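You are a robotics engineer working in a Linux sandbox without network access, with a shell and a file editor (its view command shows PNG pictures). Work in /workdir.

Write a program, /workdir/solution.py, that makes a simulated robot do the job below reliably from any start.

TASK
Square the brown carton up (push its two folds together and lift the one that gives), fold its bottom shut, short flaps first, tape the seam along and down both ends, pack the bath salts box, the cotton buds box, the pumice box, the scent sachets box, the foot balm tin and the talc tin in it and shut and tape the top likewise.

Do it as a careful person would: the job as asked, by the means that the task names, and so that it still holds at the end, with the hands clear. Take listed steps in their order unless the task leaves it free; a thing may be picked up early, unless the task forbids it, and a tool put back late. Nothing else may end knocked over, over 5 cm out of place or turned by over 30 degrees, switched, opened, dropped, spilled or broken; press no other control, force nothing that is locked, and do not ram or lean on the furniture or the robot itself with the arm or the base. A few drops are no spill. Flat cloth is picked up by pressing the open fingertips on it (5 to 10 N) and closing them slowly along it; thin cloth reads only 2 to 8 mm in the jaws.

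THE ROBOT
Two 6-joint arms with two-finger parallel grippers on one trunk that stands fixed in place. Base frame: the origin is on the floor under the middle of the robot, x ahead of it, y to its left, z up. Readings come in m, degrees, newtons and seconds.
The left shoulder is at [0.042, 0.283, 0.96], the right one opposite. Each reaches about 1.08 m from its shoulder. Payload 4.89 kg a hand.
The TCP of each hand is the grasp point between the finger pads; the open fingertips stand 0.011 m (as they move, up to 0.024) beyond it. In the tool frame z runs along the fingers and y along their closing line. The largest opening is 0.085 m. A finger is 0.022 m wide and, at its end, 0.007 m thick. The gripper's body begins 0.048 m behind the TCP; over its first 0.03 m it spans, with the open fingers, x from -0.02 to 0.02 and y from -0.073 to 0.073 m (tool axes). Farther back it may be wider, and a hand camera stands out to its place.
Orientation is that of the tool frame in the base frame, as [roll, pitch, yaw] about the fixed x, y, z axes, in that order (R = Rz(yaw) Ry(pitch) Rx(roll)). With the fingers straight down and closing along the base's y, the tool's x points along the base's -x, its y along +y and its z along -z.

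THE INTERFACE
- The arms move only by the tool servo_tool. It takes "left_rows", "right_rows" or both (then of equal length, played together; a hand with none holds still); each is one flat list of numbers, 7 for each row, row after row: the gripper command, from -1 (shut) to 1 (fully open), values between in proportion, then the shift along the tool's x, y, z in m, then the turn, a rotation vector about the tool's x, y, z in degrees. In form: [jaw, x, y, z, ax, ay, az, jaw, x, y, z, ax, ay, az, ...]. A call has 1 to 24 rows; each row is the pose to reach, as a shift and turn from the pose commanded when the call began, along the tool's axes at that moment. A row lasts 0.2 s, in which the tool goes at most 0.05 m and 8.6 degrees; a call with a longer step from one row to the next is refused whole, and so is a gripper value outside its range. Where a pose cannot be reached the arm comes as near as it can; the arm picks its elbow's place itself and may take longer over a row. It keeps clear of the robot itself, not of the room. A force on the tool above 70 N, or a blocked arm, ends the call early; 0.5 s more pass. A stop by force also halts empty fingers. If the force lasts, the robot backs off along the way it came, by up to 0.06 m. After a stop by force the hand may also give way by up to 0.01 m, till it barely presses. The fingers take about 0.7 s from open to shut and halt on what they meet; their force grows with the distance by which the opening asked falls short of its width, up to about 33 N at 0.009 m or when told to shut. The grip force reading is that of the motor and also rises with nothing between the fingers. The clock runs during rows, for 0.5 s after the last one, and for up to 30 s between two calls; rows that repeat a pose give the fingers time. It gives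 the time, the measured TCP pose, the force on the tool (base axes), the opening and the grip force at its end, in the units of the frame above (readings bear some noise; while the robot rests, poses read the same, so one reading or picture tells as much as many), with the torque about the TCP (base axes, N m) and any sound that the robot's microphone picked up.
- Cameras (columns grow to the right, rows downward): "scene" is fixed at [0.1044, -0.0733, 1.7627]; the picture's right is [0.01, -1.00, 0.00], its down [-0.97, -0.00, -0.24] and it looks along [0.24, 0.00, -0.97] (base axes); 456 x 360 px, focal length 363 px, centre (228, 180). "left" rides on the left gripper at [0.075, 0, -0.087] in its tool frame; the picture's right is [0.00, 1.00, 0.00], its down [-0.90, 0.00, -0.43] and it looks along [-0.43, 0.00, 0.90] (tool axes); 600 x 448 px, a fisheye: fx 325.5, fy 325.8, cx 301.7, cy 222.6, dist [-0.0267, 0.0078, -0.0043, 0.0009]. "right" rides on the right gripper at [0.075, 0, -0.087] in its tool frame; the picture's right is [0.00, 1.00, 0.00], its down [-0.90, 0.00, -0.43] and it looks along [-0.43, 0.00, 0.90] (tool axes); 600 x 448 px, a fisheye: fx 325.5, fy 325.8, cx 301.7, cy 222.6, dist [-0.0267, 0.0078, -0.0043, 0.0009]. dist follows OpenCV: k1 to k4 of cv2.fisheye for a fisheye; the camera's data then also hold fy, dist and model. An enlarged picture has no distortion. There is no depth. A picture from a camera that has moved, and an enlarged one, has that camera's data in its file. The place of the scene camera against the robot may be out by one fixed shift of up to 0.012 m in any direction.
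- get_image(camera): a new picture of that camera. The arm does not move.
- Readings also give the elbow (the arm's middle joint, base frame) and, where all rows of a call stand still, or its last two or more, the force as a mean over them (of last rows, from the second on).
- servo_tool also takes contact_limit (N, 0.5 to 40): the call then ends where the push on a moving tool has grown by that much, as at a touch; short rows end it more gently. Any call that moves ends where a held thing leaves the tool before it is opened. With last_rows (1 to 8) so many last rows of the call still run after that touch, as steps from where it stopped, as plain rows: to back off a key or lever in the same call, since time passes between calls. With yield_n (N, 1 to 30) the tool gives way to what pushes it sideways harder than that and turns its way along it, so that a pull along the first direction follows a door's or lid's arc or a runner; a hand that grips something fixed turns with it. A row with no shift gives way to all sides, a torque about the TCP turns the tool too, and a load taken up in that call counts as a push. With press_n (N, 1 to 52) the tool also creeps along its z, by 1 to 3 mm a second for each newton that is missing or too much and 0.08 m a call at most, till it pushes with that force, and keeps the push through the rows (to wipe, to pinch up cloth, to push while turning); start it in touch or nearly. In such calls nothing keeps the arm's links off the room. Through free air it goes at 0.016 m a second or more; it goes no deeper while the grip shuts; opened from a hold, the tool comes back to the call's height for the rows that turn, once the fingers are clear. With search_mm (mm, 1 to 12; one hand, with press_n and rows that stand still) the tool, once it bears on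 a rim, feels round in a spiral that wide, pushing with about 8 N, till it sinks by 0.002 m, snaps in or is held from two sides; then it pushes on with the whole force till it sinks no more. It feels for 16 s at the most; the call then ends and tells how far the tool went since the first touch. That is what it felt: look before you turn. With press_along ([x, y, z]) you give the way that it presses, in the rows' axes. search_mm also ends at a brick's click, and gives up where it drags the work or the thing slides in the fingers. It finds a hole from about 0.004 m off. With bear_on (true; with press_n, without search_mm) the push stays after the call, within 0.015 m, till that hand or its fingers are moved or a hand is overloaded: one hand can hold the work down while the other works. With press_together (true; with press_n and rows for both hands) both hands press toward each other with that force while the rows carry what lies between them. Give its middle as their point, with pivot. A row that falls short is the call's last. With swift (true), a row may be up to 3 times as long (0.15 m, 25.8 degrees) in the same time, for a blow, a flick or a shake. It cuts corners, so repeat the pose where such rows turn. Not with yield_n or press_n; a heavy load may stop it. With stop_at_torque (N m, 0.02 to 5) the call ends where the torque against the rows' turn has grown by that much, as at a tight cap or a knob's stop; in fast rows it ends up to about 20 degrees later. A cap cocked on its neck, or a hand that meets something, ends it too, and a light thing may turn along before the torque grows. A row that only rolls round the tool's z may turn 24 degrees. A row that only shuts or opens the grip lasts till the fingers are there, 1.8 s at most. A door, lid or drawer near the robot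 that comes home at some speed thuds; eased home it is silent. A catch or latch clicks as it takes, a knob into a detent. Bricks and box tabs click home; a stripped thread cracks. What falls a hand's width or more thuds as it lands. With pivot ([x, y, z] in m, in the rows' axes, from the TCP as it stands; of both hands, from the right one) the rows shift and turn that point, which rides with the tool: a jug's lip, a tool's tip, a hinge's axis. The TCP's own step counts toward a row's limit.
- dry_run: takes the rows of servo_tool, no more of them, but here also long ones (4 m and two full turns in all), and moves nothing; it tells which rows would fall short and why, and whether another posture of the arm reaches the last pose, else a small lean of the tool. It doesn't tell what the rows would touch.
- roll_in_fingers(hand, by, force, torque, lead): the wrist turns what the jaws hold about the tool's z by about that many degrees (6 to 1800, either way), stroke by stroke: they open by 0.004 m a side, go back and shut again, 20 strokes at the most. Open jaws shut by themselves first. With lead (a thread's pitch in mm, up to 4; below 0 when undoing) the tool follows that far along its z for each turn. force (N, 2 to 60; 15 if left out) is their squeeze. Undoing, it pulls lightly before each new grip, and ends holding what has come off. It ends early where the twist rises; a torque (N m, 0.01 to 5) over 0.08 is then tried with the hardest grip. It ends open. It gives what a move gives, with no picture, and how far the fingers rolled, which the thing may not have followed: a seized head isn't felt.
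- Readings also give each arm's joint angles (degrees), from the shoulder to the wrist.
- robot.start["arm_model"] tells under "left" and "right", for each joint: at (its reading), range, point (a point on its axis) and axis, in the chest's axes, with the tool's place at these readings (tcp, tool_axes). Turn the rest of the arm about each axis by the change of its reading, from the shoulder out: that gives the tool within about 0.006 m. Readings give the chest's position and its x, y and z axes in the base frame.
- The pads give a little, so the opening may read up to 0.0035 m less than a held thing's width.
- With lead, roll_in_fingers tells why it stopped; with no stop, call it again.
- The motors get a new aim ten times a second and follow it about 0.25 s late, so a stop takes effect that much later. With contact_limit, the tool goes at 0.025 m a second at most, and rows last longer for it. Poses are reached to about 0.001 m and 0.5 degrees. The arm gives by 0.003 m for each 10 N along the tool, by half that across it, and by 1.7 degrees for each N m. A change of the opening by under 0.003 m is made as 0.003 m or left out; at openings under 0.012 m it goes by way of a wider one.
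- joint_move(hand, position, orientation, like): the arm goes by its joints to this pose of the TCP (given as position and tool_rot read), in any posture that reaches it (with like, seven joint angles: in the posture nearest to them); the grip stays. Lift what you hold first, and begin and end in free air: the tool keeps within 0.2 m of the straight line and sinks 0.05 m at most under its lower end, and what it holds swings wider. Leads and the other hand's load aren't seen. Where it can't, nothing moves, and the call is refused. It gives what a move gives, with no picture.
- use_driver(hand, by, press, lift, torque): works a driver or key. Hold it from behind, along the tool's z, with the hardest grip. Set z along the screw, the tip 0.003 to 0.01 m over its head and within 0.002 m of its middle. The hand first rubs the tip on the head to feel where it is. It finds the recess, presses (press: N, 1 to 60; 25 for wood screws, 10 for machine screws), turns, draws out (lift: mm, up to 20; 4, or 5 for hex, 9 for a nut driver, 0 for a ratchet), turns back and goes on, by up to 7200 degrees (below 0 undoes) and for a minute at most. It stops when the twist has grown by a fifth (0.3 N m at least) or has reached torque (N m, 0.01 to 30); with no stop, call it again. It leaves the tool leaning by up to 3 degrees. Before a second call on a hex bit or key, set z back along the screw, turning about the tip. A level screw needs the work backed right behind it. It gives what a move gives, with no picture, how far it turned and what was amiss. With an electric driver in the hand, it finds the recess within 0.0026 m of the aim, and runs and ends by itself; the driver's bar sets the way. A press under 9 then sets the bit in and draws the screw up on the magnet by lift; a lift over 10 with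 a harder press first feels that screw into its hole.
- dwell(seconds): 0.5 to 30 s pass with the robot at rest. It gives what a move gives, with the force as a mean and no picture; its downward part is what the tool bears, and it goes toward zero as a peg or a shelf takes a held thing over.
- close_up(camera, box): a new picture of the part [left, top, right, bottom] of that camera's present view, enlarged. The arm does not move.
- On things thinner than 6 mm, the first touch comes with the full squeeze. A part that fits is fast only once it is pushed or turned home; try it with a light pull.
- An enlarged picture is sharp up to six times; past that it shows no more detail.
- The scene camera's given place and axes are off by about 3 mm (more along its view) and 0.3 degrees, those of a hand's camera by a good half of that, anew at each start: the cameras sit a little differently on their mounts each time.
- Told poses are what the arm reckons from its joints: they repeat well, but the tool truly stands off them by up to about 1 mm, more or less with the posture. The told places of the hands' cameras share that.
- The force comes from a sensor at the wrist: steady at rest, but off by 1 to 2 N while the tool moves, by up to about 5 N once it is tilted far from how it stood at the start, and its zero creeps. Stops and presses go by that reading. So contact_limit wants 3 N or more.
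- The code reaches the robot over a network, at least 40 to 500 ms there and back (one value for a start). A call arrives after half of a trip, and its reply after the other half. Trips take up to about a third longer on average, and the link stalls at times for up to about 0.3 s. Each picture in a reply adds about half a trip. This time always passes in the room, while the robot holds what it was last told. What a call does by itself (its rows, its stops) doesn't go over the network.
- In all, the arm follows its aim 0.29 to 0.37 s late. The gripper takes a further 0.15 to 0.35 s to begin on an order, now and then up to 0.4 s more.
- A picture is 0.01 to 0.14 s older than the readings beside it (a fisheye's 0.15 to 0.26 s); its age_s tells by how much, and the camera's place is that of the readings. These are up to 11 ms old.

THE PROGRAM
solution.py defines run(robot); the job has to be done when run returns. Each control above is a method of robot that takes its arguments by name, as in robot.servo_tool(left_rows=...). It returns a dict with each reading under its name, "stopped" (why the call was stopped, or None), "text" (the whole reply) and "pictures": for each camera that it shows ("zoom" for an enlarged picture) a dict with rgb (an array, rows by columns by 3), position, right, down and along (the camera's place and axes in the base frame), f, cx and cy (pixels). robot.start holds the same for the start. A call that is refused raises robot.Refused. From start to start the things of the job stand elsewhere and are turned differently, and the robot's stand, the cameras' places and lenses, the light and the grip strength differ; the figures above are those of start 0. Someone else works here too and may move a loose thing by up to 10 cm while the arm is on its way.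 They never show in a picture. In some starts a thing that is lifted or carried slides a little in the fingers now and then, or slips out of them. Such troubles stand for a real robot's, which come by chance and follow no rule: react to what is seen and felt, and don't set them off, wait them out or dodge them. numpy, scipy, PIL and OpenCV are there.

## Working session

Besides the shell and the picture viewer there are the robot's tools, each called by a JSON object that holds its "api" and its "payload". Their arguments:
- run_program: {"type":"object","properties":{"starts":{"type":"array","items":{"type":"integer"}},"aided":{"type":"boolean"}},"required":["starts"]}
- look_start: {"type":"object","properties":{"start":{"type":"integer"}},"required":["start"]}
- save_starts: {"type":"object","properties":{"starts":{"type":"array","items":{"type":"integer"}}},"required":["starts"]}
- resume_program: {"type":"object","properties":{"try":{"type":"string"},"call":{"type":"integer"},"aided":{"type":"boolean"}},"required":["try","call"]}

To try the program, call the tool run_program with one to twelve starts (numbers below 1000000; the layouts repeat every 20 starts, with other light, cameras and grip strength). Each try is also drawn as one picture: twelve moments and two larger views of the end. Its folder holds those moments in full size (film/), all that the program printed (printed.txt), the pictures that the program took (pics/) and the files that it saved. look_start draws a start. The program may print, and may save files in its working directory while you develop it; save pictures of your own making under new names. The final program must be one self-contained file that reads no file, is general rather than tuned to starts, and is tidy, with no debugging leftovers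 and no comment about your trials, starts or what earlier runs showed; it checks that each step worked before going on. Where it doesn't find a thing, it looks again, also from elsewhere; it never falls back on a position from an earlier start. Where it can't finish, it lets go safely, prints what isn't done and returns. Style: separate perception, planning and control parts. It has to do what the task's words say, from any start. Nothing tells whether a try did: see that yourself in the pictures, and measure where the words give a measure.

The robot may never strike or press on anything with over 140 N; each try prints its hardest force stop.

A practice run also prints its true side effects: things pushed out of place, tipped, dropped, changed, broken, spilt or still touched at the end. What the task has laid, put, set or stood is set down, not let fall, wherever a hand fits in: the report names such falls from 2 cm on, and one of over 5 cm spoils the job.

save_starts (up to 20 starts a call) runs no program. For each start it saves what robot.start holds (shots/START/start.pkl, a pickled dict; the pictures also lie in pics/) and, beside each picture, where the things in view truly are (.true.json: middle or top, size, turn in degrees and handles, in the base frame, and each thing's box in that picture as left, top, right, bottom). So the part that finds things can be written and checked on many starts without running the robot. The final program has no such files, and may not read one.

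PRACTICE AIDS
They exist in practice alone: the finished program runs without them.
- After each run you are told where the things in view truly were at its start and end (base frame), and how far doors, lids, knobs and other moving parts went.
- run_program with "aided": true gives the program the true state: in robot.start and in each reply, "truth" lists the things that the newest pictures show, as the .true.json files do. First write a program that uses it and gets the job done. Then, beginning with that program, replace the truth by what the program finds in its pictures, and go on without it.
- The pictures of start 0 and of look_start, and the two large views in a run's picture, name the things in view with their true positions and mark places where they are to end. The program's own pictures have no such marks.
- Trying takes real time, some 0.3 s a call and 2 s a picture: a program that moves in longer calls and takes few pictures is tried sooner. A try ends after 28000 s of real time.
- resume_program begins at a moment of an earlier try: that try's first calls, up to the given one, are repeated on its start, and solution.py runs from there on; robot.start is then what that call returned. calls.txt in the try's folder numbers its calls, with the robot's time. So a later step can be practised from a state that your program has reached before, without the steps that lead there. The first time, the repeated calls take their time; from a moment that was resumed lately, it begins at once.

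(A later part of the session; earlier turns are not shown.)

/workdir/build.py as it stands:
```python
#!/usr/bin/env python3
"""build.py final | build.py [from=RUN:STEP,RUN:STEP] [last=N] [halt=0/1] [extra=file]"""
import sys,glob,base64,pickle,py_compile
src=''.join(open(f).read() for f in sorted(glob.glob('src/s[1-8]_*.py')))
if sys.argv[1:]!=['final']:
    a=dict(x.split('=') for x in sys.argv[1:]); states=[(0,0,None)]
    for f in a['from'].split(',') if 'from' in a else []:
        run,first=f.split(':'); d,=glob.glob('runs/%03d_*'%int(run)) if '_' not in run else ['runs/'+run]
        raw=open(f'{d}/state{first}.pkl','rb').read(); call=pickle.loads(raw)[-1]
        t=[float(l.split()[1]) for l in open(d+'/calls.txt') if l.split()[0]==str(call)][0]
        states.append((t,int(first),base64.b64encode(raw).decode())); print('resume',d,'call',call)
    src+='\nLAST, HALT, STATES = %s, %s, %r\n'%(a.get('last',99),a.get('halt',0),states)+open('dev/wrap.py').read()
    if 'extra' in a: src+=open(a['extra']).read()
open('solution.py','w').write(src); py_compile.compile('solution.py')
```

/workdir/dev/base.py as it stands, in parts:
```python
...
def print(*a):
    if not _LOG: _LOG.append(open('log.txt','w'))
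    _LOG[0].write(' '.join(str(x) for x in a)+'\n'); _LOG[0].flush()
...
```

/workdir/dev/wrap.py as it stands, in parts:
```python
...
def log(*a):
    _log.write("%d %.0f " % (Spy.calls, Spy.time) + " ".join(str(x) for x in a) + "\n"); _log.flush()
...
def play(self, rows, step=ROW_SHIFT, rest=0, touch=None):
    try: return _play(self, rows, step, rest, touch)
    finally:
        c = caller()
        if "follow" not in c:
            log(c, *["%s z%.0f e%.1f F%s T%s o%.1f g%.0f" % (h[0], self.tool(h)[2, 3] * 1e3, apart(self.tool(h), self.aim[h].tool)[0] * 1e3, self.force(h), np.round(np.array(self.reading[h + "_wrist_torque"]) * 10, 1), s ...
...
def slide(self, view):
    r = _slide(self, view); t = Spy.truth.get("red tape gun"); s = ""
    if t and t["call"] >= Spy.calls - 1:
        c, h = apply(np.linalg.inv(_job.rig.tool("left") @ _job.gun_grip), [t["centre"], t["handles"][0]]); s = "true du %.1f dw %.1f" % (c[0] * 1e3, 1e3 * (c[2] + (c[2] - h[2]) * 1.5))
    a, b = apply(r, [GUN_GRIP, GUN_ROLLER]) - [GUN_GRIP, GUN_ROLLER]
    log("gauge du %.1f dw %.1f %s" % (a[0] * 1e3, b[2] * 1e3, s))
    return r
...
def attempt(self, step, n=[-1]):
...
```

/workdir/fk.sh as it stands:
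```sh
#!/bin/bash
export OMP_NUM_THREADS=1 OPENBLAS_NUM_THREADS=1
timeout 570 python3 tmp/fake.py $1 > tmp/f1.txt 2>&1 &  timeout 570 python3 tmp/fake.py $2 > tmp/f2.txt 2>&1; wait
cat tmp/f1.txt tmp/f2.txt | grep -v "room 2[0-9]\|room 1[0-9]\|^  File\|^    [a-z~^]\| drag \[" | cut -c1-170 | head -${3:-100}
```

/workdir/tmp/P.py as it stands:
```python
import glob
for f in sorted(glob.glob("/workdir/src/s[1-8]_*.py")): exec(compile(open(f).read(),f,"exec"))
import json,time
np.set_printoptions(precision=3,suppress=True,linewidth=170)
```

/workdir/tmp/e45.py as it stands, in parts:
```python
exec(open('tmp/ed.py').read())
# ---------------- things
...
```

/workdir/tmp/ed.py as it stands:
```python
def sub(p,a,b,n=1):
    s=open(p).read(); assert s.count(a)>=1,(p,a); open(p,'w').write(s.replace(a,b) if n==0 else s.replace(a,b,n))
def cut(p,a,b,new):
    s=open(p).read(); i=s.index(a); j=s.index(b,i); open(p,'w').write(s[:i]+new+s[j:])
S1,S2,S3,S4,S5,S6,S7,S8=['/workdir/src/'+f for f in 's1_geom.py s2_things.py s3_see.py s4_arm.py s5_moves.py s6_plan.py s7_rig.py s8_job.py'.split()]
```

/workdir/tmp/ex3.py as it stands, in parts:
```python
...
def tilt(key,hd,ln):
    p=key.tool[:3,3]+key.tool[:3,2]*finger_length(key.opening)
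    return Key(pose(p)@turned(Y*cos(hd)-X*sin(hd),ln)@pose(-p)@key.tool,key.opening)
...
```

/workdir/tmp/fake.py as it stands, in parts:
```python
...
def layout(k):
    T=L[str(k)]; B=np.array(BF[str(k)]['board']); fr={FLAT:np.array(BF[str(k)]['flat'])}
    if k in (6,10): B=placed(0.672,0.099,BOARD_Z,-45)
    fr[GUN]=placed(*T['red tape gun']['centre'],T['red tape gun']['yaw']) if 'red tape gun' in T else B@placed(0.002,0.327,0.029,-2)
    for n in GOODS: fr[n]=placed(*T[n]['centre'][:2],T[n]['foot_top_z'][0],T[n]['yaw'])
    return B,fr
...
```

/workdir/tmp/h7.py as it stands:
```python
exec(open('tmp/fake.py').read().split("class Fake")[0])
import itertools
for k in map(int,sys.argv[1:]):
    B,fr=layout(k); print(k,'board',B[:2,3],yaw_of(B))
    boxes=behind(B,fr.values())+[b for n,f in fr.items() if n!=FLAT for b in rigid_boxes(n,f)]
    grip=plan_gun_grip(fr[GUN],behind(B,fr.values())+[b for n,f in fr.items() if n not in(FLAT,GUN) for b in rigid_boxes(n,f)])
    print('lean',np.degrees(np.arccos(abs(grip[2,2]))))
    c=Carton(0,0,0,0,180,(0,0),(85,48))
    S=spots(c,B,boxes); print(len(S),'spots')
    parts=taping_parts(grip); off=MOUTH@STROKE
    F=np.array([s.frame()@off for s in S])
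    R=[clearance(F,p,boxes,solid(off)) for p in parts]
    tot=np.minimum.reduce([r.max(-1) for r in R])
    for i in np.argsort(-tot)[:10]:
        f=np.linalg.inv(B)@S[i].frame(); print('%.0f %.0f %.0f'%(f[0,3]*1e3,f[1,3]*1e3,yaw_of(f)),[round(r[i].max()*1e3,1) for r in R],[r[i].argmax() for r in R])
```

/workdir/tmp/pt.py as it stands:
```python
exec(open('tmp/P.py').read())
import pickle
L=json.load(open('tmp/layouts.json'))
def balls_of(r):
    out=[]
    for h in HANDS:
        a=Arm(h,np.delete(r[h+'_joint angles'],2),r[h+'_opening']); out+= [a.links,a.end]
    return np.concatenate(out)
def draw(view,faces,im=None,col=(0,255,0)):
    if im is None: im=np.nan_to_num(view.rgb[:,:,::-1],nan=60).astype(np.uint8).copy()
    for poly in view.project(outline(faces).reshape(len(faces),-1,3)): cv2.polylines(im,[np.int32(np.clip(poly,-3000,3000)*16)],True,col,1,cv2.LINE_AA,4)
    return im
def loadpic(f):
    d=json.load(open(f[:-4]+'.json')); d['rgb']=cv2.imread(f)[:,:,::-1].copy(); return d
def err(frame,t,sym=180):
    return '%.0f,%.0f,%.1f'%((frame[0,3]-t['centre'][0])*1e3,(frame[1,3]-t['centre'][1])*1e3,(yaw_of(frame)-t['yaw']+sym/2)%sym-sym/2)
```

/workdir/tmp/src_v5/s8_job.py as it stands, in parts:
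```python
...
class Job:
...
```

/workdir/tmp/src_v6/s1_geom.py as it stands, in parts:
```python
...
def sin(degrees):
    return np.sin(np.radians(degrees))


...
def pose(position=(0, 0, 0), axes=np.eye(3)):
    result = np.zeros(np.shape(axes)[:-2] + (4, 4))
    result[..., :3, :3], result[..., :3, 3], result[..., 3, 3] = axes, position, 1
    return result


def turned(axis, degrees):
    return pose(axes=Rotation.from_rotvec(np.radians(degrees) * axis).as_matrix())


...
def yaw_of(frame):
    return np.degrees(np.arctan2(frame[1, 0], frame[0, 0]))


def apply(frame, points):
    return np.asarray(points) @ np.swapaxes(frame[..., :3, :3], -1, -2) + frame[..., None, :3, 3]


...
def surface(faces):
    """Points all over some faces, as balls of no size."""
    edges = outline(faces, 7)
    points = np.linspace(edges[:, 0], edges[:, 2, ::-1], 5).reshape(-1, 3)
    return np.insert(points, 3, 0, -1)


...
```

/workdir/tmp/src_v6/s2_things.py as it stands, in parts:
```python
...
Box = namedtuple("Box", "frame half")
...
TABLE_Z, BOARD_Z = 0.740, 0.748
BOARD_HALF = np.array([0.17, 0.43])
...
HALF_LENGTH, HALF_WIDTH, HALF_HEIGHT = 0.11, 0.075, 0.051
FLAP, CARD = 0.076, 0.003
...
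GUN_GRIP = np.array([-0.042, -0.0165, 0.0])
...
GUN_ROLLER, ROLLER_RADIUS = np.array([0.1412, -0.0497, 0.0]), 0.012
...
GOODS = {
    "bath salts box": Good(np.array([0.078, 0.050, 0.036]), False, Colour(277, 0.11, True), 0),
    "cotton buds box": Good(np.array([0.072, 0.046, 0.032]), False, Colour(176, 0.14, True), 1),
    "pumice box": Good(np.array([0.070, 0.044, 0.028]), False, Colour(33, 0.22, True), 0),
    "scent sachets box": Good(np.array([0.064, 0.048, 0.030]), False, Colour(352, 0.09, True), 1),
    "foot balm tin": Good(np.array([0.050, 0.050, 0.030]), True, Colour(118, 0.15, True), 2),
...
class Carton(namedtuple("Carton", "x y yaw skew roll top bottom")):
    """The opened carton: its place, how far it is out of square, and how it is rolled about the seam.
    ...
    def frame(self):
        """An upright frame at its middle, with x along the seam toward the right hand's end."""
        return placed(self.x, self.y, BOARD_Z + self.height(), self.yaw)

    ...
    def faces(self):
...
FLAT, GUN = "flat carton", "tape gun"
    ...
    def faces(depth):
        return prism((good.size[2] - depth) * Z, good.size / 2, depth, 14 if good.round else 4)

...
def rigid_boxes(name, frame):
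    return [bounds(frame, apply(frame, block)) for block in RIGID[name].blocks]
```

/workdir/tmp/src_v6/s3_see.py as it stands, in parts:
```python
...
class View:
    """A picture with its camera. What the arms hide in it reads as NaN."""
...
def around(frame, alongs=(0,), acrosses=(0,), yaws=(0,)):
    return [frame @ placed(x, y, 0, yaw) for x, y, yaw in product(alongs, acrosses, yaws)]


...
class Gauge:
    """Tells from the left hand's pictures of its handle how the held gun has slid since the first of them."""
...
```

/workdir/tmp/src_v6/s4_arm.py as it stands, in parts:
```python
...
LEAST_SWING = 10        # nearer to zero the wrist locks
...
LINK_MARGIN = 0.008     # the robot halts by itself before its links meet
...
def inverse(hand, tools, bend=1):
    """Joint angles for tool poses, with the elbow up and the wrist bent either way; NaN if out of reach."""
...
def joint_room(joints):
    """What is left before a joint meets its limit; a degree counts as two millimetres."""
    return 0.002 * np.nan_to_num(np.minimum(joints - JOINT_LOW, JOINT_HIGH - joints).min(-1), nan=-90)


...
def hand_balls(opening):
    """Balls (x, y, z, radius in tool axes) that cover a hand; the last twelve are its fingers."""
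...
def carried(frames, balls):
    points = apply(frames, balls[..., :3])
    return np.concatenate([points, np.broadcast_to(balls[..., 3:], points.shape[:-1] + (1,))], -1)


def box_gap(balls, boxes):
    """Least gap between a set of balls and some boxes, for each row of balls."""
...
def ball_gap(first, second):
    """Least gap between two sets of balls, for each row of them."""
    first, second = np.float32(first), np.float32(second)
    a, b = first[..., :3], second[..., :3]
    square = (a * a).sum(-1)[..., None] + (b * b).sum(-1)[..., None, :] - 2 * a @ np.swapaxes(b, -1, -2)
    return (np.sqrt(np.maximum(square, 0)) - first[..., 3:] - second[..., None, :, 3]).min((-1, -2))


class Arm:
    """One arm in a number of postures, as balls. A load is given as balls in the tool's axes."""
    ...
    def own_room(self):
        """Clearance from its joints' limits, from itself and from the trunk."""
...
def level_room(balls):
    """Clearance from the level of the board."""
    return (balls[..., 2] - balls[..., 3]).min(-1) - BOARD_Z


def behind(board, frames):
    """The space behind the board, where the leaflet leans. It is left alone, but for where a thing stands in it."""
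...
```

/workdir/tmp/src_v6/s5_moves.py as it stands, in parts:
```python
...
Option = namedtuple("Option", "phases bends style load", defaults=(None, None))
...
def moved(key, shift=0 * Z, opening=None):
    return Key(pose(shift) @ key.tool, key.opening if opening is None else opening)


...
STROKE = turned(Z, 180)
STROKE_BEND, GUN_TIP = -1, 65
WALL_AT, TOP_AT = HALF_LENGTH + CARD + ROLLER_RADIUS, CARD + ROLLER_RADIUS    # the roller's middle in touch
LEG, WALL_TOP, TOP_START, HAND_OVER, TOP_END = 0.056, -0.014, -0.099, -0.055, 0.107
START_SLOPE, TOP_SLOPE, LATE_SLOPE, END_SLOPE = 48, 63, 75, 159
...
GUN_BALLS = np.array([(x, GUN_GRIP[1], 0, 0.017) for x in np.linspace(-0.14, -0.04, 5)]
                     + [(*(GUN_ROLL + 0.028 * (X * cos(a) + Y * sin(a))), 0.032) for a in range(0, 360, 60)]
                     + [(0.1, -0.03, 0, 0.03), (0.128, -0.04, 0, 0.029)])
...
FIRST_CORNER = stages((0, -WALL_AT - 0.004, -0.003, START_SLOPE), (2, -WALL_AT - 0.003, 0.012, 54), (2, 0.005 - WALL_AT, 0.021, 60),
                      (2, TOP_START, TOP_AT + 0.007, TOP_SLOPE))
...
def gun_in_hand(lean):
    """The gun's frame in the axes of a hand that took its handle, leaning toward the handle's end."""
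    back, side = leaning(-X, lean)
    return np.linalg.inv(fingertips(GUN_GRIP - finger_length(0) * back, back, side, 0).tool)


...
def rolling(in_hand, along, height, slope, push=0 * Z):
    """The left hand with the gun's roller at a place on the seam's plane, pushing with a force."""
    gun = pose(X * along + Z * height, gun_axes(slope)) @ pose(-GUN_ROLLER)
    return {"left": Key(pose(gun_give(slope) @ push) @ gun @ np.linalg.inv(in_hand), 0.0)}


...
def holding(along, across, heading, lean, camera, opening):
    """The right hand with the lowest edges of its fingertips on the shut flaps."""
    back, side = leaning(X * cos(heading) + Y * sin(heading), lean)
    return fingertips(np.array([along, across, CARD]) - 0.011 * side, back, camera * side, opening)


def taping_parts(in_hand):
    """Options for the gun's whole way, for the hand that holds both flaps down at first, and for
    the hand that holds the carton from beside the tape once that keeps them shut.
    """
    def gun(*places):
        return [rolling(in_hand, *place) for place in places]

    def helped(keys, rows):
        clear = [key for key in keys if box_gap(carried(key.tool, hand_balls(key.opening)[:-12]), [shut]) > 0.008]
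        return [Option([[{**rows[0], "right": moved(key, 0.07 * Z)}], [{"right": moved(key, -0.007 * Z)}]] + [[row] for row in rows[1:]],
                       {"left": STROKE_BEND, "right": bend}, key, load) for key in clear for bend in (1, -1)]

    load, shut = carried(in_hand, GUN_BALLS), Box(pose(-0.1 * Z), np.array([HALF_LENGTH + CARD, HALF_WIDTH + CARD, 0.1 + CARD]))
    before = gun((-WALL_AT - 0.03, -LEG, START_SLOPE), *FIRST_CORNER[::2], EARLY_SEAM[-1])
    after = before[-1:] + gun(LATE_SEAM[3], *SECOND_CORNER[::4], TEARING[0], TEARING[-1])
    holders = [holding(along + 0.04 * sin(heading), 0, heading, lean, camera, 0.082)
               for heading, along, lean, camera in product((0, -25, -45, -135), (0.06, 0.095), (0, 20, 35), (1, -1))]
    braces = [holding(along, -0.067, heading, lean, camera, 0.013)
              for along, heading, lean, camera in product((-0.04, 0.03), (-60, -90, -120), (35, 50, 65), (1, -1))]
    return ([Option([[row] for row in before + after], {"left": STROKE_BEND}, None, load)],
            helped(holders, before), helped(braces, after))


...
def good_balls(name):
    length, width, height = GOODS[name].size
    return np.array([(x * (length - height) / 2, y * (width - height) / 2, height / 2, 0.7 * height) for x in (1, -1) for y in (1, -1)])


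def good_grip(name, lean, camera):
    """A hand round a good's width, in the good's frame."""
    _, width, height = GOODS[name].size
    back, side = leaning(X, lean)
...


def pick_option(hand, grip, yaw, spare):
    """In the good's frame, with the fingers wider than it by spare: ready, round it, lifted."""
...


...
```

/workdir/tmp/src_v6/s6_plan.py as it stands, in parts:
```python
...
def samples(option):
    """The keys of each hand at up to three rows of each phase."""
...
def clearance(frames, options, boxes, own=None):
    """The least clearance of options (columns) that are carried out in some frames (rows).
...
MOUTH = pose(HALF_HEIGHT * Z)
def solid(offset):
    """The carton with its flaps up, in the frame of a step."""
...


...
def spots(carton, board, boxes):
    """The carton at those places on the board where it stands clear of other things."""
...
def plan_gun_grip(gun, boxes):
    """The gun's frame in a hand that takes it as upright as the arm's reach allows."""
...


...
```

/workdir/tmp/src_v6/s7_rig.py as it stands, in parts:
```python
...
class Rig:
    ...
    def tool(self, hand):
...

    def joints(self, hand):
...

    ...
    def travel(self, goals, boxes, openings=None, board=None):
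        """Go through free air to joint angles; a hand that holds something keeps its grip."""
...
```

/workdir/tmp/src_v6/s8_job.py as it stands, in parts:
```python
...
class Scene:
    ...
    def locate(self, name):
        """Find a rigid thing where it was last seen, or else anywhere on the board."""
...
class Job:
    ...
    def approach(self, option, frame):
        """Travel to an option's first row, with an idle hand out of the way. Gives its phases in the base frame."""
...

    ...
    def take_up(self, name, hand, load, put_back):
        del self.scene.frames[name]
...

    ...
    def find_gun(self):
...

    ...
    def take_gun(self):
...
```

```bash
cd /workdir && cat > tmp/h7b.py <<'E'
exec(open('tmp/fake.py').read().split("class Fake")[0])
def terms(frame,option,boxes,own):
    keys=samples(option); out={}
    J={h:inverse(h,frame@np.array([k.tool for k in keys[h]]),option.bends[h]) for h in keys}
    A={h:Arm(h,J[h],[k.opening for k in keys[h]],option.load if h=='left' else None) for h in keys}
    l,r=A['left'],A['right']
    out['balls']=ball_gap(l.balls,r.balls)
    for n,(a,b) in dict(lr=(l,r),rl=(r,l)).items():
        out[n+'wide']=ball_gap(a.wide,b.links); out[n+'hull']=box_gap(a.links[:,17:],[b.hull]); out[n+'whull']=box_gap(a.wide,[b.hull])-LINK_MARGIN
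    for h,a in A.items():
        out[h+'joint']=joint_room(J[h]); out[h+'own']=a.own_room(); out[h+'level']=level_room(a.body); out[h+'box']=box_gap(a.balls[:,17:],boxes); out[h+'swing']=0.002*(np.abs(np.nan_to_num(J[h][:,4]))-LEAST_SWING)
        out[h+'carton']=box_gap(a.links[:,17:],[Box(frame@own.frame,own.half)])
    return out,J
if __name__=='__main__':
  for k in map(int,sys.argv[1:]):
    B,fr=layout(k)
    boxes=behind(B,fr.values())+[b for n,f in fr.items() if n not in(FLAT,GUN) for b in rigid_boxes(n,f)]
    grip=plan_gun_grip(fr[GUN],boxes)
    c=Carton(0,0,0,0,180,(0,0),(85,48))
    S=spots(c,B,boxes)
    parts=taping_parts(grip); off=MOUTH@STROKE
    F=np.array([s.frame()@off for s in S])
    ok=np.flatnonzero(np.minimum(clearance(F,parts[0],boxes,solid(off)).max(-1),clearance(F,parts[2],boxes,solid(off)).max(-1))>0.003)
    print(len(ok),'spots for the gun', len(parts[1]),'holders')
    res=[]
    for i in ok:
        for j,o in enumerate(parts[1]):
            t,J=terms(F[i],o,boxes,solid(off)); m={n:v.min() for n,v in t.items()}
            res.append((min(m.values()),i,j,{n:(round(v*1e3),int(t[n].argmin())) for n,v in m.items() if v<0.008},J))
    res.sort(key=lambda r:-r[0])
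    for r,i,j,m,J in res[:14]:
        f=np.linalg.inv(B)@S[i].frame(); o=parts[1][j]; print('%.1f'%(r*1e3),'%.0f %.0f %.0f'%(f[0,3]*1e3,f[1,3]*1e3,yaw_of(f)),j,o.bends['right'],np.round(o.style.tool[:3,3]*1e3),np.round(o.style.tool[:3,2],2),m,np.round(J['right'][1]))
E
python3 tmp/h7b.py 7
```

```text
20 spots for the gun 96 holders
-1.6 -90 -80 -90 92 1 [68.  1. 19.] [ 0.41  0.41 -0.82] {'balls': (1, 6), 'lrwide': (-2, 6)} [ 24.  51.  57. 124.  58. -61.]
-1.6 -90 -80 -90 94 1 [68.  1. 19.] [ 0.41  0.41 -0.82] {'balls': (1, 6), 'lrwide': (-2, 6)} [ 24.  51.  57. 124.  58. 119.]
-2.2 -90 -120 -90 88 1 [71.  4. 18.] [ 0.24  0.24 -0.94] {'lrwide': (-2, 6)} [ 27.  48.  56. 114.  72. -61.]
-2.2 -90 -120 -90 90 1 [71.  4. 18.] [ 0.24  0.24 -0.94] {'lrwide': (-2, 6)} [ 27.  48.  56. 114.  72. 119.]
-2.3 -60 -120 -90 88 1 [71.  4. 18.] [ 0.24  0.24 -0.94] {'lrwide': (-2, 6), 'lrhull': (0, 2)} [ 25.  49.  55. 112.  72. -64.]
-2.3 -60 -120 -90 90 1 [71.  4. 18.] [ 0.24  0.24 -0.94] {'lrwide': (-2, 6), 'lrhull': (0, 2)} [ 25.  49.  55. 112.  72. 116.]
-2.4 -90 -80 -90 88 1 [71.  4. 18.] [ 0.24  0.24 -0.94] {'lrwide': (-2, 6)} [ 28.  55.  43. 108.  72. -61.]
-2.4 -90 -80 -90 90 1 [71.  4. 18.] [ 0.24  0.24 -0.94] {'lrwide': (-2, 6)} [ 28.  55.  43. 108.  72. 119.]
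-2.8 -60 -80 -90 88 1 [71.  4. 18.] [ 0.24  0.24 -0.94] {'lrwide': (-2, 6), 'lrhull': (-3, 1)} [ 26.  56.  41. 106.  72. -63.]
-2.8 -60 -80 -90 90 1 [71.  4. 18.] [ 0.24  0.24 -0.94] {'lrwide': (-2, 6), 'lrhull': (-3, 1)} [ 26.  56.  41. 106.  72. 117.]
-3.7 -90 -120 -90 92 1 [68.  1. 19.] [ 0.41  0.41 -0.82] {'balls': (1, 6), 'lrwide': (-4, 6)} [ 23.  45.  67. 128.  58. -63.]
-3.7 -90 -120 -90 94 1 [68.  1. 19.] [ 0.41  0.41 -0.82] {'balls': (1, 6), 'lrwide': (-4, 6)} [ 23.  45.  67. 128.  58. 117.]
-4.7 -90 -120 -90 48 1 [24.  8. 15.] [-0. -0. -1.] {'balls': (-5, 5), 'lrwide': (-3, 6), 'lrhull': (3, 2)} [  31.   48.   53.  100.   90. -148.]
-4.7 -90 -120 -90 50 1 [24.  8. 15.] [-0. -0. -1.] {'balls': (-5, 5), 'lrwide': (-3, 6), 'lrhull': (3, 2)} [ 31.  48.  53. 100.  90.  32.]
```

```bash
cd /workdir && cat > tmp/h7c.py <<'E'
exec(open('tmp/fake.py').read().split("class Fake")[0])
def spots2(carton, board, boxes):
    found = []
    for frame in around(board, np.arange(-0.09, 0.091, 0.015), np.arange(-0.2, 0.161, 0.02), range(-140, -19, 10)):
        spot = carton._replace(x=frame[0, 3], y=frame[1, 3], yaw=yaw_of(frame))
        balls = surface(spot.faces())
        foot = apply(np.linalg.inv(board), balls[balls[:, 2] < BOARD_Z + 0.01, :3])
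        if (np.abs(foot[:, :2]) < BOARD_HALF).all() and box_gap(balls, boxes) > 0.015:
            found.append(spot)
    return found
for k in map(int,sys.argv[1:]):
    B,fr=layout(k); print(k,'board',B[:2,3],yaw_of(B), {n:np.round((np.linalg.inv(B)@f)[:2,3]*1e3).tolist() for n,f in fr.items()})
    boxes=behind(B,fr.values())+[b for n,f in fr.items() if n!=FLAT for b in rigid_boxes(n,f)]
    grip=plan_gun_grip(fr[GUN],behind(B,fr.values())+[b for n,f in fr.items() if n not in(FLAT,GUN) for b in rigid_boxes(n,f)])
    boxes=behind(B,fr.values())+[b for n,f in fr.items() if n not in(FLAT,GUN) for b in rigid_boxes(n,f)]
    c=Carton(0,0,0,0,180,(0,0),(85,48))
    S=spots2(c,B,boxes); print(len(S),'spots')
    parts=taping_parts(grip); off=MOUTH@STROKE
    F=np.array([s.frame()@off for s in S])
    r0=clearance(F,parts[0],boxes,solid(off)).max(-1); ok=np.flatnonzero(r0>0); S=[S[i] for i in ok]; F=F[ok]; print(len(S))
    R=[clearance(F,p,boxes,solid(off)) for p in parts]
    tot=np.minimum.reduce([r.max(-1) for r in R])
    for i in np.argsort(-tot)[:14]:
        f=np.linalg.inv(B)@S[i].frame(); print('%.0f %.0f %.0f'%(f[0,3]*1e3,f[1,3]*1e3,yaw_of(f)),[float(round(r[i].max()*1e3,1)) for r in R],[int(r[i].argmax()) for r in R])
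E
python3 tmp/h7c.py 7 9; grep -n "start7\|start27" -l -r runs/*/calls.txt | head; ls runs | tail -30
```

```text
7 board [0.813 0.106] -45.38712098248455 {'flat carton': [-9.0, -8.0], 'tape gun': [2.0, 327.0], 'bath salts box': [119.0, -404.0], 'cotton buds box': [130.0, -257.0], 'pumice box': [13.0, -375.0], 'scent sachets box': [14.0, -285.0], 'foot balm tin': [-103.0, -405.0], 'talc tin': [-116.0, -305.0]}
1253 spots
240
-60 -120 -90 [13.9, -0.1, 13.9] [0, 88, 12]
-45 -100 -90 [14.4, -0.1, 14.4] [0, 48, 12]
-15 -120 -90 [14.1, -0.1, 14.1] [0, 88, 12]
-15 -100 -80 [25.0, -0.3, 25.0] [0, 76, 24]
-30 -120 -70 [25.0, -0.3, 25.0] [0, 48, 24]
-30 -100 -90 [2.4, -0.3, 2.4] [0, 24, 12]
-90 -60 -90 [1.8, -0.3, 1.8] [0, 80, 12]
-75 -120 -80 [25.0, -0.3, 25.0] [0, 26, 12]
-60 -60 -70 [25.0, -0.4, 10.1] [0, 48, 24]
-15 -120 -80 [25.0, -0.4, 25.0] [0, 48, 24]
-15 -60 -80 [25.0, -0.4, 25.0] [0, 80, 24]
0 -100 -70 [25.0, -0.5, 24.4] [0, 60, 24]
-15 -80 -70 [25.0, -0.6, 8.2] [0, 48, 24]
-30 -80 -80 [25.0, -0.7, 25.0] [0, 76, 24]
9 board [0.445 0.247] 0.09402318486966295 {'flat carton': [-10.0, -13.0], 'tape gun': [13.0, 325.0], 'bath salts box': [148.0, -387.0], 'cotton buds box': [108.0, -232.0], 'pumice box': [58.0, -372.0], 'scent sachets box': [12.0, -245.0], 'foot balm tin': [-77.0, -398.0], 'talc tin': [-149.0, -316.0]}
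1083 spots
135
15 -60 -120 [11.8, 19.2, 11.8] [0, 52, 0]
30 -60 -120 [15.2, 11.3, 15.2] [0, 52, 0]
0 -60 -120 [8.1, 25.0, 8.1] [0, 52, 0]
15 -40 -120 [7.1, 9.2, 7.1] [0, 2, 0]
30 -60 -130 [6.4, 25.0, 6.4] [0, 14, 0]
30 -20 -120 [6.2, 5.2, 6.2] [0, 24, 0]
-15 -60 -120 [4.1, 25.0, 4.1] [0, 52, 0]
30 -40 -120 [10.6, 3.9, 10.6] [0, 24, 0]
15 -60 -130 [3.9, 25.0, 3.9] [0, 14, 0]
0 -40 -120 [3.3, 14.6, 3.3] [0, 2, 0]
15 -20 -120 [2.7, 10.1, 2.7] [0, 2, 0]
30 -40 -130 [2.1, 25.0, 2.1] [0, 14, 0]
30 -0 -120 [2.1, 7.0, 2.1] [0, 24, 0]
-45 -100 -120 [1.2, 1.2, 6.1] [0, 0, 0]
034_start2
035_start16
035_start2
036_start2
037_start2
038_start2
039_start2
040_start2
041_start16
041_start2
042_start3
042_start5
043_start0
043_start2
043_start3
043_start4
043_start5
043_start7
044_start21
044_start22
044_start28
044_start29
044_start3
044_start31
044_start32
044_start33
044_start35
044_start37
044_start38
044_start7
```

```bash
cd /workdir && cat lg.sh; for r in 043_start7 044_start7; do echo == $r; grep -n "STEP\|SETBACK\|MSG\|plan_carry" runs/$r/log.txt | cut -c1-260 | head -40; done; cat tmp/mu.py | head -60
```

```text
#!/bin/bash
# lg.sh RUN(or last) [grep -v pattern]
d=$( [ "$1" = last ] && ls -d runs/* | tail -1 || ls -d runs/$1* ); 
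sed -e 's/the commanded pose.*//; s/ (0\.[0-9]s)//; s/tape\/lay_strip\///; s/the force on the tool changed by as much as was asked/TOUCH/; s/  */ /g; s/\[ /[/g' $d/log.txt | grep -v "route ok\|${2:-@@@}" | cut -c1-${3:-190}
== 043_start7
1:0 0 === STEP 0
13:14 27 === STEP 1
14:17 45   MSG right hand out of reach, approached as far as the arm can: row 4 (row 4: the arm would meet the robot's body; short by 0.012 m and 2.0 degrees)
20:25 67   MSG stopped in row 5 (left hand): the force on the tool changed by as much as was asked; the commanded pose now lies on the row's line, as far along as the tool got
27:34 88   MSG stopped in row 6 (left hand): the force on the tool changed by as much as was asked; the commanded pose now lies on the row's line, as far along as the tool got
39:54 148 === STEP 2
40:54 148 plan_carry 24 [731.6  63.1] -105 roll -180 [[60, 28, 1, 1], [90, 38, 1, -1]] (1.0s)
52:71 194 === STEP 3
60:85 230 === STEP 4
69:97 262   MSG stopped in row 5 (left hand): the held thing left the tool; the commanded pose is now the measured one
73:104 280 === STEP 5
76:109 295 plan_carry 28 [710.4  84.3] -135 roll -180 [[0, 28, 1, 1], [0, 38, 1, 1]] (2.3s)
109:152 390   MSG stopped in row 3 (left hand): the force on the tool changed by as much as was asked; the commanded pose now lies on the row's line, as far along as the tool got
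111:152 390 SETBACK <run_path>.Setback: the roller catches ['tape', 'lay_strip', 'press', 'go']
112:153 393   MSG heard: snap
118:160 417   MSG stopped in row 5 (left hand): the force on the tool changed by as much as was asked; the commanded pose now lies on the row's line, as far along as the tool got
132:181 474   MSG left hand out of reach, approached as far as the arm can: row 18 (row 18: the arm would meet the other arm; short by 0.009 m and 2.0 degrees)
133:181 474   MSG right hand out of reach, approached as far as the arm can: row 18 (row 18: the arm would meet the other arm; short by 0.009 m and 1.0 degrees)
134:181 474   MSG stopped in row 19 (left hand): the arm was blocked (arm near the other arm); the commanded pose is now the measured one
135:181 474 SETBACK <run_path>.Setback: stopped in row 19 (left hand): the arm was blocked (arm near the other arm); the commanded pose is now the measured one ['tape', 'lay_strip', 'approach', 'travel', 'follow', 'follow', 'play', 'play']
136:182 477   MSG the right forearm leant on something, up to 10 N
138:183 479   MSG right hand out of reach, approached as far as the arm can: row 7 (row 7: the arm would meet the other arm; short by 0.02 m and 0.0 degrees)
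139:183 479   MSG the right forearm leant on something, up to 10 N
144:188 496   MSG stopped in row 5 (left hand): the force on the tool changed by as much as was asked; the commanded pose now lies on the row's line, as far along as the tool got
151:198 517 plan_carry 28 [710.4  84.3] -135 roll -180 [[0, 28, 1, 1], [0, 38, 1, 1]] (2.4s)
182:239 608   MSG stopped in row 4 (left hand): the force on the tool changed by as much as was asked; the commanded pose now lies on the row's line, as far along as the tool got
184:239 608 SETBACK <run_path>.Setback: the roller catches ['tape', 'lay_strip', 'press', 'go']
185:240 610   MSG heard: snap
188:241 613 === STEP 6
192:247 634   MSG stopped in row 4 (left hand): the force on the tool changed by as much as was asked; the commanded pose now lies on the row's line, as far along as the tool got
== 044_start7
1:0 0 === STEP 0
13:14 27 === STEP 1
14:17 44   MSG right hand out of reach, approached as far as the arm can: row 7 (row 7: the arm would meet the robot's body; short by 0.01 m and 2.0 degrees)
20:25 66   MSG stopped in row 5 (left hand): the force on the tool changed by as much as was asked; the commanded pose now lies on the row's line, as far along as the tool got
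28:36 93   MSG stopped in row 5 (left hand): the force on the tool changed by as much as was asked; the commanded pose now lies on the row's line, as far along as the tool got
41:55 150 === STEP 2
42:55 150 plan_carry 25 [703.2  35.1] -105 roll -180 [[60, 28, 1, 1], [90, 38, 1, -1]] (0.9s)
51:69 189   MSG stopped in row 3 (right hand): the held thing left the tool; the commanded pose is now the measured one
56:74 197 === STEP 3
57:74 197 plan_carry 75 [689.2 105.9] -135 roll -180 [[0, 38, 1, 1], [0, 38, 1, 1]] (3.2s)
76:104 264 === STEP 4
89:125 332 === STEP 5
92:130 345 plan_carry None (2.5s)
137:183 488   MSG heard: snap
exec(open('tmp/why.py').read())
import pickle,glob,re
NAMES=['sh']*5+['upper']*12+['knee']*4+['fore']*14+['w1']*6+['w2']*5+['w3']*4+['body']*2+['cam']*2+['blk']*2+['palm']*2+['link']*12+['fing']*12+['load']*30
def pair(a,b):
    A,B=a.balls[0],b.balls[0]; D=np.linalg.norm(A[:,None,:3]-B[None,:,:3],axis=-1)-A[:,None,3]-B[None,:,3]
    out={}
    for k in np.argsort(D.ravel())[:400]:
        i,j=np.unravel_index(k,D.shape); out.setdefault(NAMES[i]+'-'+NAMES[j],round(D[i,j]*1e3))
    return dict(list(out.items())[:4])
if __name__=='__main__':
  for q in ([-14.8,-13.1,94.6,82.4,91.3,-14.7,49.7,45.6,44.4,76.8,109.1,140.],[-15.,-11.9,94.8,82.8,90.1,-15.,49.4,46.7,42.7,72.2,103.9,152.1]):
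    q=np.reshape(q,(2,6)); a,b=[Arm(h,q[i][None],0.045) for i,h in enumerate(HANDS)]; print(a.gap(b),pair(a,b))
  for s in (3,29,35,37,38):
    run='runs/044_start%d'%s; L=open(run+'/log.txt').read().split('\n')
    call=[int(l.split()[0]) for l in L if 'SETBACK' in l and 'OutOfReach' in l][0]
    v=[f for f in sorted(glob.glob(run+'/v*.pkl')) if int(f[-8:-4])<call][-1]; d=pickle.load(open(v,'rb'))
    B,fr,c,_,g,packed,_=pickle.load(open(run+'/state5.pkl','rb'))
    job=Job(Fake(s%20)); sc=job.scene; sc.board=B; sc.frames=dict(d['frames']); sc.frames[GUN]=fr[GUN]; sc.places=dict(fr); sc.carton=Carton(*d['carton'])
    grip=plan_gun_grip(sc.frames[GUN],sc.boxes(GUN)); frame=sc.carton.mouth()@STROKE; _,holders,braces=taping_parts(grip)
    holder=job.pick_option(frame,holders,solid(MOUTH),[GUN]); print(s,call,why(frame,holder,sc.boxes(CARTON,GUN),solid(MOUTH)), np.round(holder.style.tool[:3,2],2),holder.bends)
    r=Arm('right',inverse('right',frame@holder.style.tool,holder.bends['right'])[None],0.082)
    for p in [FIRST_WALL[-1],*FIRST_CORNER,*EARLY_SEAM]:
        t=frame@rolling(grip,*p)['left'].tool; l=Arm('left',inverse('left',t,-1)[None],0.022,holder.load)
        print('   z%.0f'%(t[2,3]*1e3),np.round(l.gap(r)*1e3),pair(l,r))
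```

```bash
cd /workdir && cat > tmp/h7d.py <<'E'
exec(open('tmp/h7b.py').read().split("if __name__")[0])
def parts2(in_hand,H,over=HAND_OVER):
    def gun(*places): return [rolling(in_hand, *place) for place in places]
    load, shut = carried(in_hand, GUN_BALLS), Box(pose(-0.1 * Z), np.array([HALF_LENGTH + CARD, HALF_WIDTH + CARD, 0.1 + CARD]))
    rows = gun((-WALL_AT - 0.03, -LEG, START_SLOPE), *FIRST_CORNER[::2], (over,TOP_AT,TOP_SLOPE))
    out=[]
    for heading,along,lean,camera in H:
        key=holding(along + 0.04 * -abs(sin(heading)), 0, heading, lean, camera, 0.082)
        if box_gap(carried(key.tool, hand_balls(key.opening)[:-12]), [shut]) > 0.008:
            for bend in (1,-1): out.append(((heading,along,lean,camera,bend),Option([[{**rows[0], "right": moved(key, 0.07 * Z)}], [{"right": moved(key, -0.007 * Z)}]] + [[row] for row in rows[1:]],{"left": STROKE_BEND, "right": bend}, key, load)))
    return out
for k in map(int,sys.argv[1:]):
    B,fr=layout(k)
    boxes=behind(B,fr.values())+[b for n,f in fr.items() if n not in(FLAT,GUN) for b in rigid_boxes(n,f)]
    c=Carton(0,0,0,0,180,(0,0),(85,48)); S=spots(c,B,boxes); off=MOUTH@STROKE
    F=np.array([s.frame()@off for s in S])
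    for lean in (14,0):
      grip=gun_in_hand(lean); parts=taping_parts(grip)
      ok=np.flatnonzero(np.minimum(clearance(F,parts[0],boxes,solid(off)).max(-1),clearance(F,parts[2],boxes,solid(off)).max(-1))>0.003)
      for over in (-0.055,-0.07):
        P=parts2(grip,list(product((0,-25,-45,-55,-125,-135,-155,180,155,135,45,25),(0.06,0.08,0.1),(0,20,35,45,55),(1,-1))),over)
        R=clearance(F[ok],[o for _,o in P],boxes,solid(off)); print('lean',lean,'over',over,len(ok),'spots; positive',(R.max(-1)>0).sum())
        for n in np.argsort(-R.ravel())[:6]:
            i,j=np.unravel_index(n,R.shape); f=np.linalg.inv(B)@S[ok[i]].frame(); print('  %.1f'%(R[i,j]*1e3),'%.0f %.0f %.0f'%(f[0,3]*1e3,f[1,3]*1e3,yaw_of(f)),P[j][0])
E
python3 tmp/h7d.py 7
```

```text
lean 14 over -0.055 20 spots; positive 5
  25.0 -60 -120 -90 (-125, 0.1, 45, 1, 1)
  25.0 -60 -120 -90 (-125, 0.1, 45, -1, 1)
  25.0 -90 -80 -90 (-125, 0.1, 45, 1, 1)
  25.0 -90 -80 -90 (-125, 0.1, 45, -1, 1)
  25.0 -90 -120 -90 (-125, 0.1, 45, 1, 1)
  25.0 -90 -120 -90 (-125, 0.1, 45, -1, 1)
lean 14 over -0.07 20 spots; positive 5
  25.0 -60 -120 -90 (-125, 0.1, 55, -1, 1)
  25.0 -60 -120 -90 (-125, 0.1, 55, 1, 1)
  25.0 -60 -120 -90 (-125, 0.1, 45, -1, 1)
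  25.0 -60 -120 -90 (-125, 0.1, 45, 1, 1)
  25.0 -90 -120 -90 (-125, 0.1, 45, -1, 1)
  25.0 -90 -120 -90 (-125, 0.1, 45, 1, 1)
lean 0 over -0.055 36 spots; positive 30
  25.0 -60 -120 -90 (-125, 0.1, 45, 1, 1)
  25.0 -60 -120 -90 (-125, 0.1, 45, -1, 1)
  25.0 -90 -80 -90 (-125, 0.1, 45, 1, 1)
  25.0 -90 -80 -90 (-125, 0.1, 45, -1, 1)
  25.0 -60 -80 -100 (-125, 0.1, 35, -1, 1)
  25.0 -60 -80 -100 (-125, 0.1, 45, 1, 1)
lean 0 over -0.07 36 spots; positive 31
  25.0 -60 -80 -100 (-125, 0.1, 55, -1, 1)
  25.0 -60 -80 -100 (-125, 0.1, 55, 1, 1)
  25.0 0 -80 -90 (-125, 0.1, 45, 1, 1)
  25.0 -60 -80 -100 (-125, 0.08, 35, -1, 1)
  25.0 -90 -40 -90 (-125, 0.1, 55, 1, 1)
  25.0 -90 -80 -90 (-125, 0.1, 45, 1, 1)
```

```bash
cd /workdir && python3 - <<'E'
exec(open('tmp/ed.py').read())
sub(S5,"product((0, -25, -45, -135), (0.06, 0.095), (0, 20, 35), (1, -1))","product((0, -25, -45, -126), (0.06, 0.096), (0, 20, 35, 45), (1, -1))")
E
python3 tmp/h7.py 7 9 | cut -c1-140; ./fk.sh "7 3" "9 13"
```

```text
7 board [0.813 0.106] -45.38712098248455
lean 14.000000000000027
225 spots
-30 -120 -90 [np.float64(17.9), np.float64(20.1), np.float64(17.9)] [np.int64(0), np.int64(124), np.int64(12)]
-60 -120 -90 [np.float64(13.9), np.float64(22.6), np.float64(13.9)] [np.int64(0), np.int64(124), np.int64(12)]
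-90 -120 -90 [np.float64(9.7), np.float64(23.3), np.float64(9.7)] [np.int64(0), np.int64(124), np.int64(12)]
-90 -80 -90 [np.float64(7.0), np.float64(23.3), np.float64(7.0)] [np.int64(0), np.int64(124), np.int64(12)]
-60 -80 -90 [np.float64(4.7), np.float64(23.3), np.float64(4.7)] [np.int64(0), np.int64(124), np.int64(12)]
0 -80 -80 [np.float64(25.0), np.float64(-0.1), np.float64(25.0)] [np.int64(0), np.int64(96), np.int64(24)]
-30 -120 -70 [np.float64(25.0), np.float64(-0.2), np.float64(25.0)] [np.int64(0), np.int64(96), np.int64(24)]
-30 -80 -70 [np.float64(25.0), np.float64(-0.7), np.float64(19.0)] [np.int64(0), np.int64(120), np.int64(24)]
-60 -120 -70 [np.float64(25.0), np.float64(-0.8), np.float64(25.0)] [np.int64(0), np.int64(32), np.int64(24)]
-60 -120 -80 [np.float64(25.0), np.float64(-0.8), np.float64(25.0)] [np.int64(0), np.int64(104), np.int64(24)]
9 board [0.445 0.247] 0.09402318486966295
lean 0.0
191 spots
30 -40 -110 [np.float64(17.9), np.float64(16.3), np.float64(17.9)] [np.int64(0), np.int64(124), np.int64(12)]
30 -40 -120 [np.float64(10.6), np.float64(23.3), np.float64(10.6)] [np.int64(0), np.int64(124), np.int64(0)]
30 0 -110 [np.float64(8.8), np.float64(17.4), np.float64(8.8)] [np.int64(0), np.int64(124), np.int64(12)]
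0 -40 -110 [np.float64(7.8), np.float64(16.8), np.float64(7.8)] [np.int64(0), np.int64(124), np.int64(0)]
0 -40 -120 [np.float64(3.3), np.float64(23.3), np.float64(3.3)] [np.int64(0), np.int64(124), np.int64(0)]
30 -40 -130 [np.float64(2.1), np.float64(25.0), np.float64(2.1)] [np.int64(0), np.int64(18), np.int64(0)]
30 0 -120 [np.float64(2.1), np.float64(23.3), np.float64(2.1)] [np.int64(0), np.int64(124), np.int64(0)]
30 40 -110 [np.float64(1.2), np.float64(19.3), np.float64(1.2)] [np.int64(0), np.int64(124), np.int64(12)]
-30 -80 -130 [np.float64(-0.0), np.float64(25.0), np.float64(-0.0)] [np.int64(0), np.int64(18), np.int64(0)]
60 -40 -100 [np.float64(25.0), np.float64(-0.2), np.float64(25.0)] [np.int64(0), np.int64(124), np.int64(24)]
start 7
     85    3 carry roll -180 to -30 -120 -60 [[60, 28, 1, 1], [90, 38, 1, -1]] room 4
    376   24 carry roll -360 to -30 -80 -60 [[60, 38, 1, 1], [60, 28, 1, 1]] room 8
    550   37 pack cotton buds box ['right'] room 6 lean -24
7 sim 890 s, 294 calls, cpu 55 s; gun lean 14
start 3
    335   29 carry roll 360 to -30 80 -90 [[-60, 38, 1, 1], [-45, 38, 1, 1]] room 8
3 sim 824 s, 273 calls, cpu 47 s; gun lean 0
start 9
    584   39 pack bath salts box ['right'] room 3 lean -24
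9 sim 879 s, 287 calls, cpu 55 s; gun lean 0
start 13
    224   16 take_gun room 6 [0] {'left': 1}
    387   34 pack bath salts box ['left'] room 7 lean 24
    461   37 pack pumice box ['right'] room 9 lean 36
    729   48 take_gun room 6 [0] {'left': 1}
13 sim 859 s, 283 calls, cpu 53 s; gun lean 0
```

```bash
cd /workdir && cat tmp/gg.py; python3 - <<'E'
import pickle
d=pickle.load(open('/workdir/tmp/gg.pkl','rb')); print(type(d),len(d)); x=d[0]; print([type(a) for a in x] if not isinstance(x,dict) else x.keys())
E
```

```text
import sys,pickle,numpy as np,cv2,glob
exec(open('src/s1_geom.py').read()+open('src/s2_things.py').read()+open('src/s3_see.py').read()+open('src/s4_arm.py').read()+open('src/s5_moves.py').read())
D=[]
for f in sorted(glob.glob('runs/03[5-9]*/v*.pkl')+glob.glob('runs/0[4-9]*/v*.pkl')):
    d=pickle.load(open(f,'rb')); p=d['picture']
    if p.get('model')!='fisheye' or not d['truth']: continue
    t=[x for x in d['truth'] if x['name']=='red tape gun']
    if not t: continue
    t=t[0]
    if np.linalg.norm(np.array(t['handles'][0])-p['position'])>0.1: continue
    R=np.column_stack([p[a] for a in ('right','down','along')]); Rc=np.column_stack([[0,1,0],[-0.9,0,-0.43],[-0.43,0,0.9]])
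    Rt=Rotation.from_matrix(R@np.linalg.inv(Rc)).as_matrix(); tool=pose(np.array(p['position'])-Rt@[0.075,0,-0.087],Rt)
    if 'take' in d['who']: lean=min((0,8,14,17,20),key=lambda l:abs((tool@gun_in_hand(l))[2,0]))
    elif not D: lean=0
    gun=tool@gun_in_hand(lean); c,h=apply(np.linalg.inv(gun),[t['centre'],t['handles'][0]])
    D.append((f,p,gun,c,h,d['who'],lean))
pickle.dump(D,open('tmp/gg.pkl','wb')); print(len(D))
<class 'list'> 194
[<class 'str'>, <class 'dict'>, <class 'numpy.ndarray'>, <class 'numpy.ndarray'>, <class 'numpy.ndarray'>, <class 'str'>, <class 'int'>]
```

```bash
cd /workdir && cat > tmp/gt.py <<'E'
exec(open('tmp/P.py').read()); import pickle
D=pickle.load(open('tmp/gg.pkl','rb')); g=None; E=[]; run=None
for f,p,gun,c,h,who,lean in D:
    v=View(p); r=f.split('/')[1]
    if 'take' in who:
        g=Gauge(v,gun); run=r; s=g.slide(v); c0,h0=c,h
        if abs(s[0,3])>1e-4: print('take slide',f,s[0,3])
        continue
    if g is None or r!=run: continue
    s=g.slide(v); a,b=apply(s,[GUN_GRIP,GUN_ROLLER])-[GUN_GRIP,GUN_ROLLER]
    tu=(c[0]-c0[0])*1e3; tw=1e3*((c[2]+(c[2]-h[2])*1.5)-(c0[2]+(c0[2]-h0[2])*1.5)*0)
    E.append((a[0]*1e3-tu,b[2]*1e3-tw))
    if abs(tu)>4 or abs(E[-1][0])>3 or abs(E[-1][1])>7: print(f,who[-25:],'du %.1f true %.1f dw %.1f true %.1f'%(a[0]*1e3,tu,b[2]*1e3,tw))
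E=np.array(E); print(len(E),np.median(np.abs(E),0),np.percentile(np.abs(E),90,axis=0))
for f0,f in (('044_start22',124),('044_start37',400)):
    import glob
    for f1 in sorted(glob.glob(f'runs/{f0}/v*.pkl')):
        d=pickle.load(open(f1,'rb'))
        if 'take_gun' in d['who'] and 'gauge' in d['who'] and int(f1[-8:-4])<f: last=f1
    x=[e for e in D if e[0]==last][0]; g=Gauge(View(x[1]),x[2]); d=pickle.load(open(f'runs/{f0}/v{f:04d}.pkl','rb')); print(f0,last,g.slide(View(d['picture']))[:3,3])
E
python3 tmp/gt.py
```

```text
runs/039_start2/v0103.pkl pe/lay_strip/handle_looks du 1.2 true 4.2 dw 2.6 true -1.9
runs/041_start2/v0108.pkl pe/lay_strip/handle_looks du 1.3 true 4.8 dw 3.4 true -1.6
runs/041_start2/v0110.pkl /lay_strip/confirm_carton du 1.3 true 4.8 dw 3.4 true -1.5
runs/043_start2/v0165.pkl strip/confirm_carton/view du 1.6 true 6.0 dw -5.6 true -13.2
runs/043_start2/v0169.pkl rip/gun_as_held/gauge_gun du 1.6 true 6.3 dw -5.9 true -12.4
runs/043_start2/v0195.pkl rip/gun_as_held/gauge_gun du 1.4 true 5.6 dw -1.1 true -10.2
runs/043_start5/v0176.pkl strip/confirm_carton/view du -2.0 true -0.5 dw -1.2 true -8.2
runs/044_start33/v0111.pkl /confirm_carton/view/view du -0.6 true 2.7 dw 5.4 true 2.0
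runs/044_start33/v0141.pkl rip/gun_as_held/gauge_gun du -0.9 true 3.2 dw 9.9 true 4.3
runs/044_start33/v0150.pkl ack/gun_as_held/gauge_gun du -0.9 true 4.2 dw 3.8 true 6.7
runs/044_start33/v0417.pkl ack/gun_as_held/gauge_gun du 0.6 true 4.7 dw -4.3 true -5.2
runs/044_start35/v0177.pkl ack/gun_as_held/gauge_gun du -1.0 true -3.0 dw 7.8 true 15.0
138 [1.124 2.206] [2.41  5.308]
044_start22 runs/044_start22/v0118.pkl [0.071 0.    0.   ]
044_start37 runs/044_start37/v0395.pkl [0.062 0.    0.   ]
```

```bash
cd /workdir && cat > dev/drop.py <<'E'

def _run(self):
    rig, sc = self.rig, self.scene
    self.attempt(self.survey); self.attempt(self.square)
    rng = np.random.default_rng(int(sc.board[0, 3] * 1e4))
    def away(hand, ys, tilt):
        for _ in range(300):
            t = rig.tool(hand); goal = apply(sc.board, [(rng.uniform(-0.08, 0.08), rng.uniform(*ys), rng.uniform(0.14, 0.24))])[0]
            t = pose(goal, (turned(Z, rng.uniform(-70, 70)) @ t @ tilt())[:3, :3])
            q = inverse(hand, t, np.sign(rig.joints(hand)[4]))
            arm = Arm(hand, q[None], 0.03, rig.loads[hand])
            if min(arm.own_room(), level_room(arm.balls), box_gap(arm.balls, sc.boxes())) > 0.02 and abs(q[4]) > 20:
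                return rig.travel({hand: q}, sc.boxes())
    def drop_gun():
        self.find_gun(); self.take_gun()
        away("left", (0.24, 0.3), lambda: turned(Z, rng.uniform(-45, 45)))
        rig.grip("left", 0.03); rig.grip("left", 0.0); log("DROPPED gun")
    def drop_good():
        name = list(GOODS)[rng.integers(6)]; width = GOODS[name].size[1]
        sc.locate(name)
        opts = [pick_option("right", good_grip(name, 0, c), y, 0.012) for c in (1, -1) for y in (0, 180)]
        pick = self.pick_option(sc.frames[name], opts, without=[name])
        _, at, up = self.approach(pick, sc.frames[name]); rig.play(at, step=0.02); rig.grip("right", width - 0.004)
        self.take_up(name, "right", carried(np.linalg.inv(pick.style.tool), good_balls(name)), lambda: None)
        rig.play([{"right": moved(rig.aim["right"], 0.07 * Z)}])
        away("right", (-0.2, -0.16), lambda: turned(Y, rng.uniform(-25, 25)) @ turned(X, rng.uniform(-25, 25)))
        rig.grip("right", width + 0.01); rig.grip("right", 0.0); log("DROPPED", name)
    for k in range(2):
        if self.attempt(drop_gun) or self.attempt(self.restore_gun): break
        log("RESTORED")
    self.held = self.fallen = None
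    for k in range(2):
        if self.attempt(drop_good) or self.attempt(lambda: None): break
        log("SET RIGHT")
Job.run = _run
E
./build.py extra=dev/drop.py
```

```text
(no output)
```

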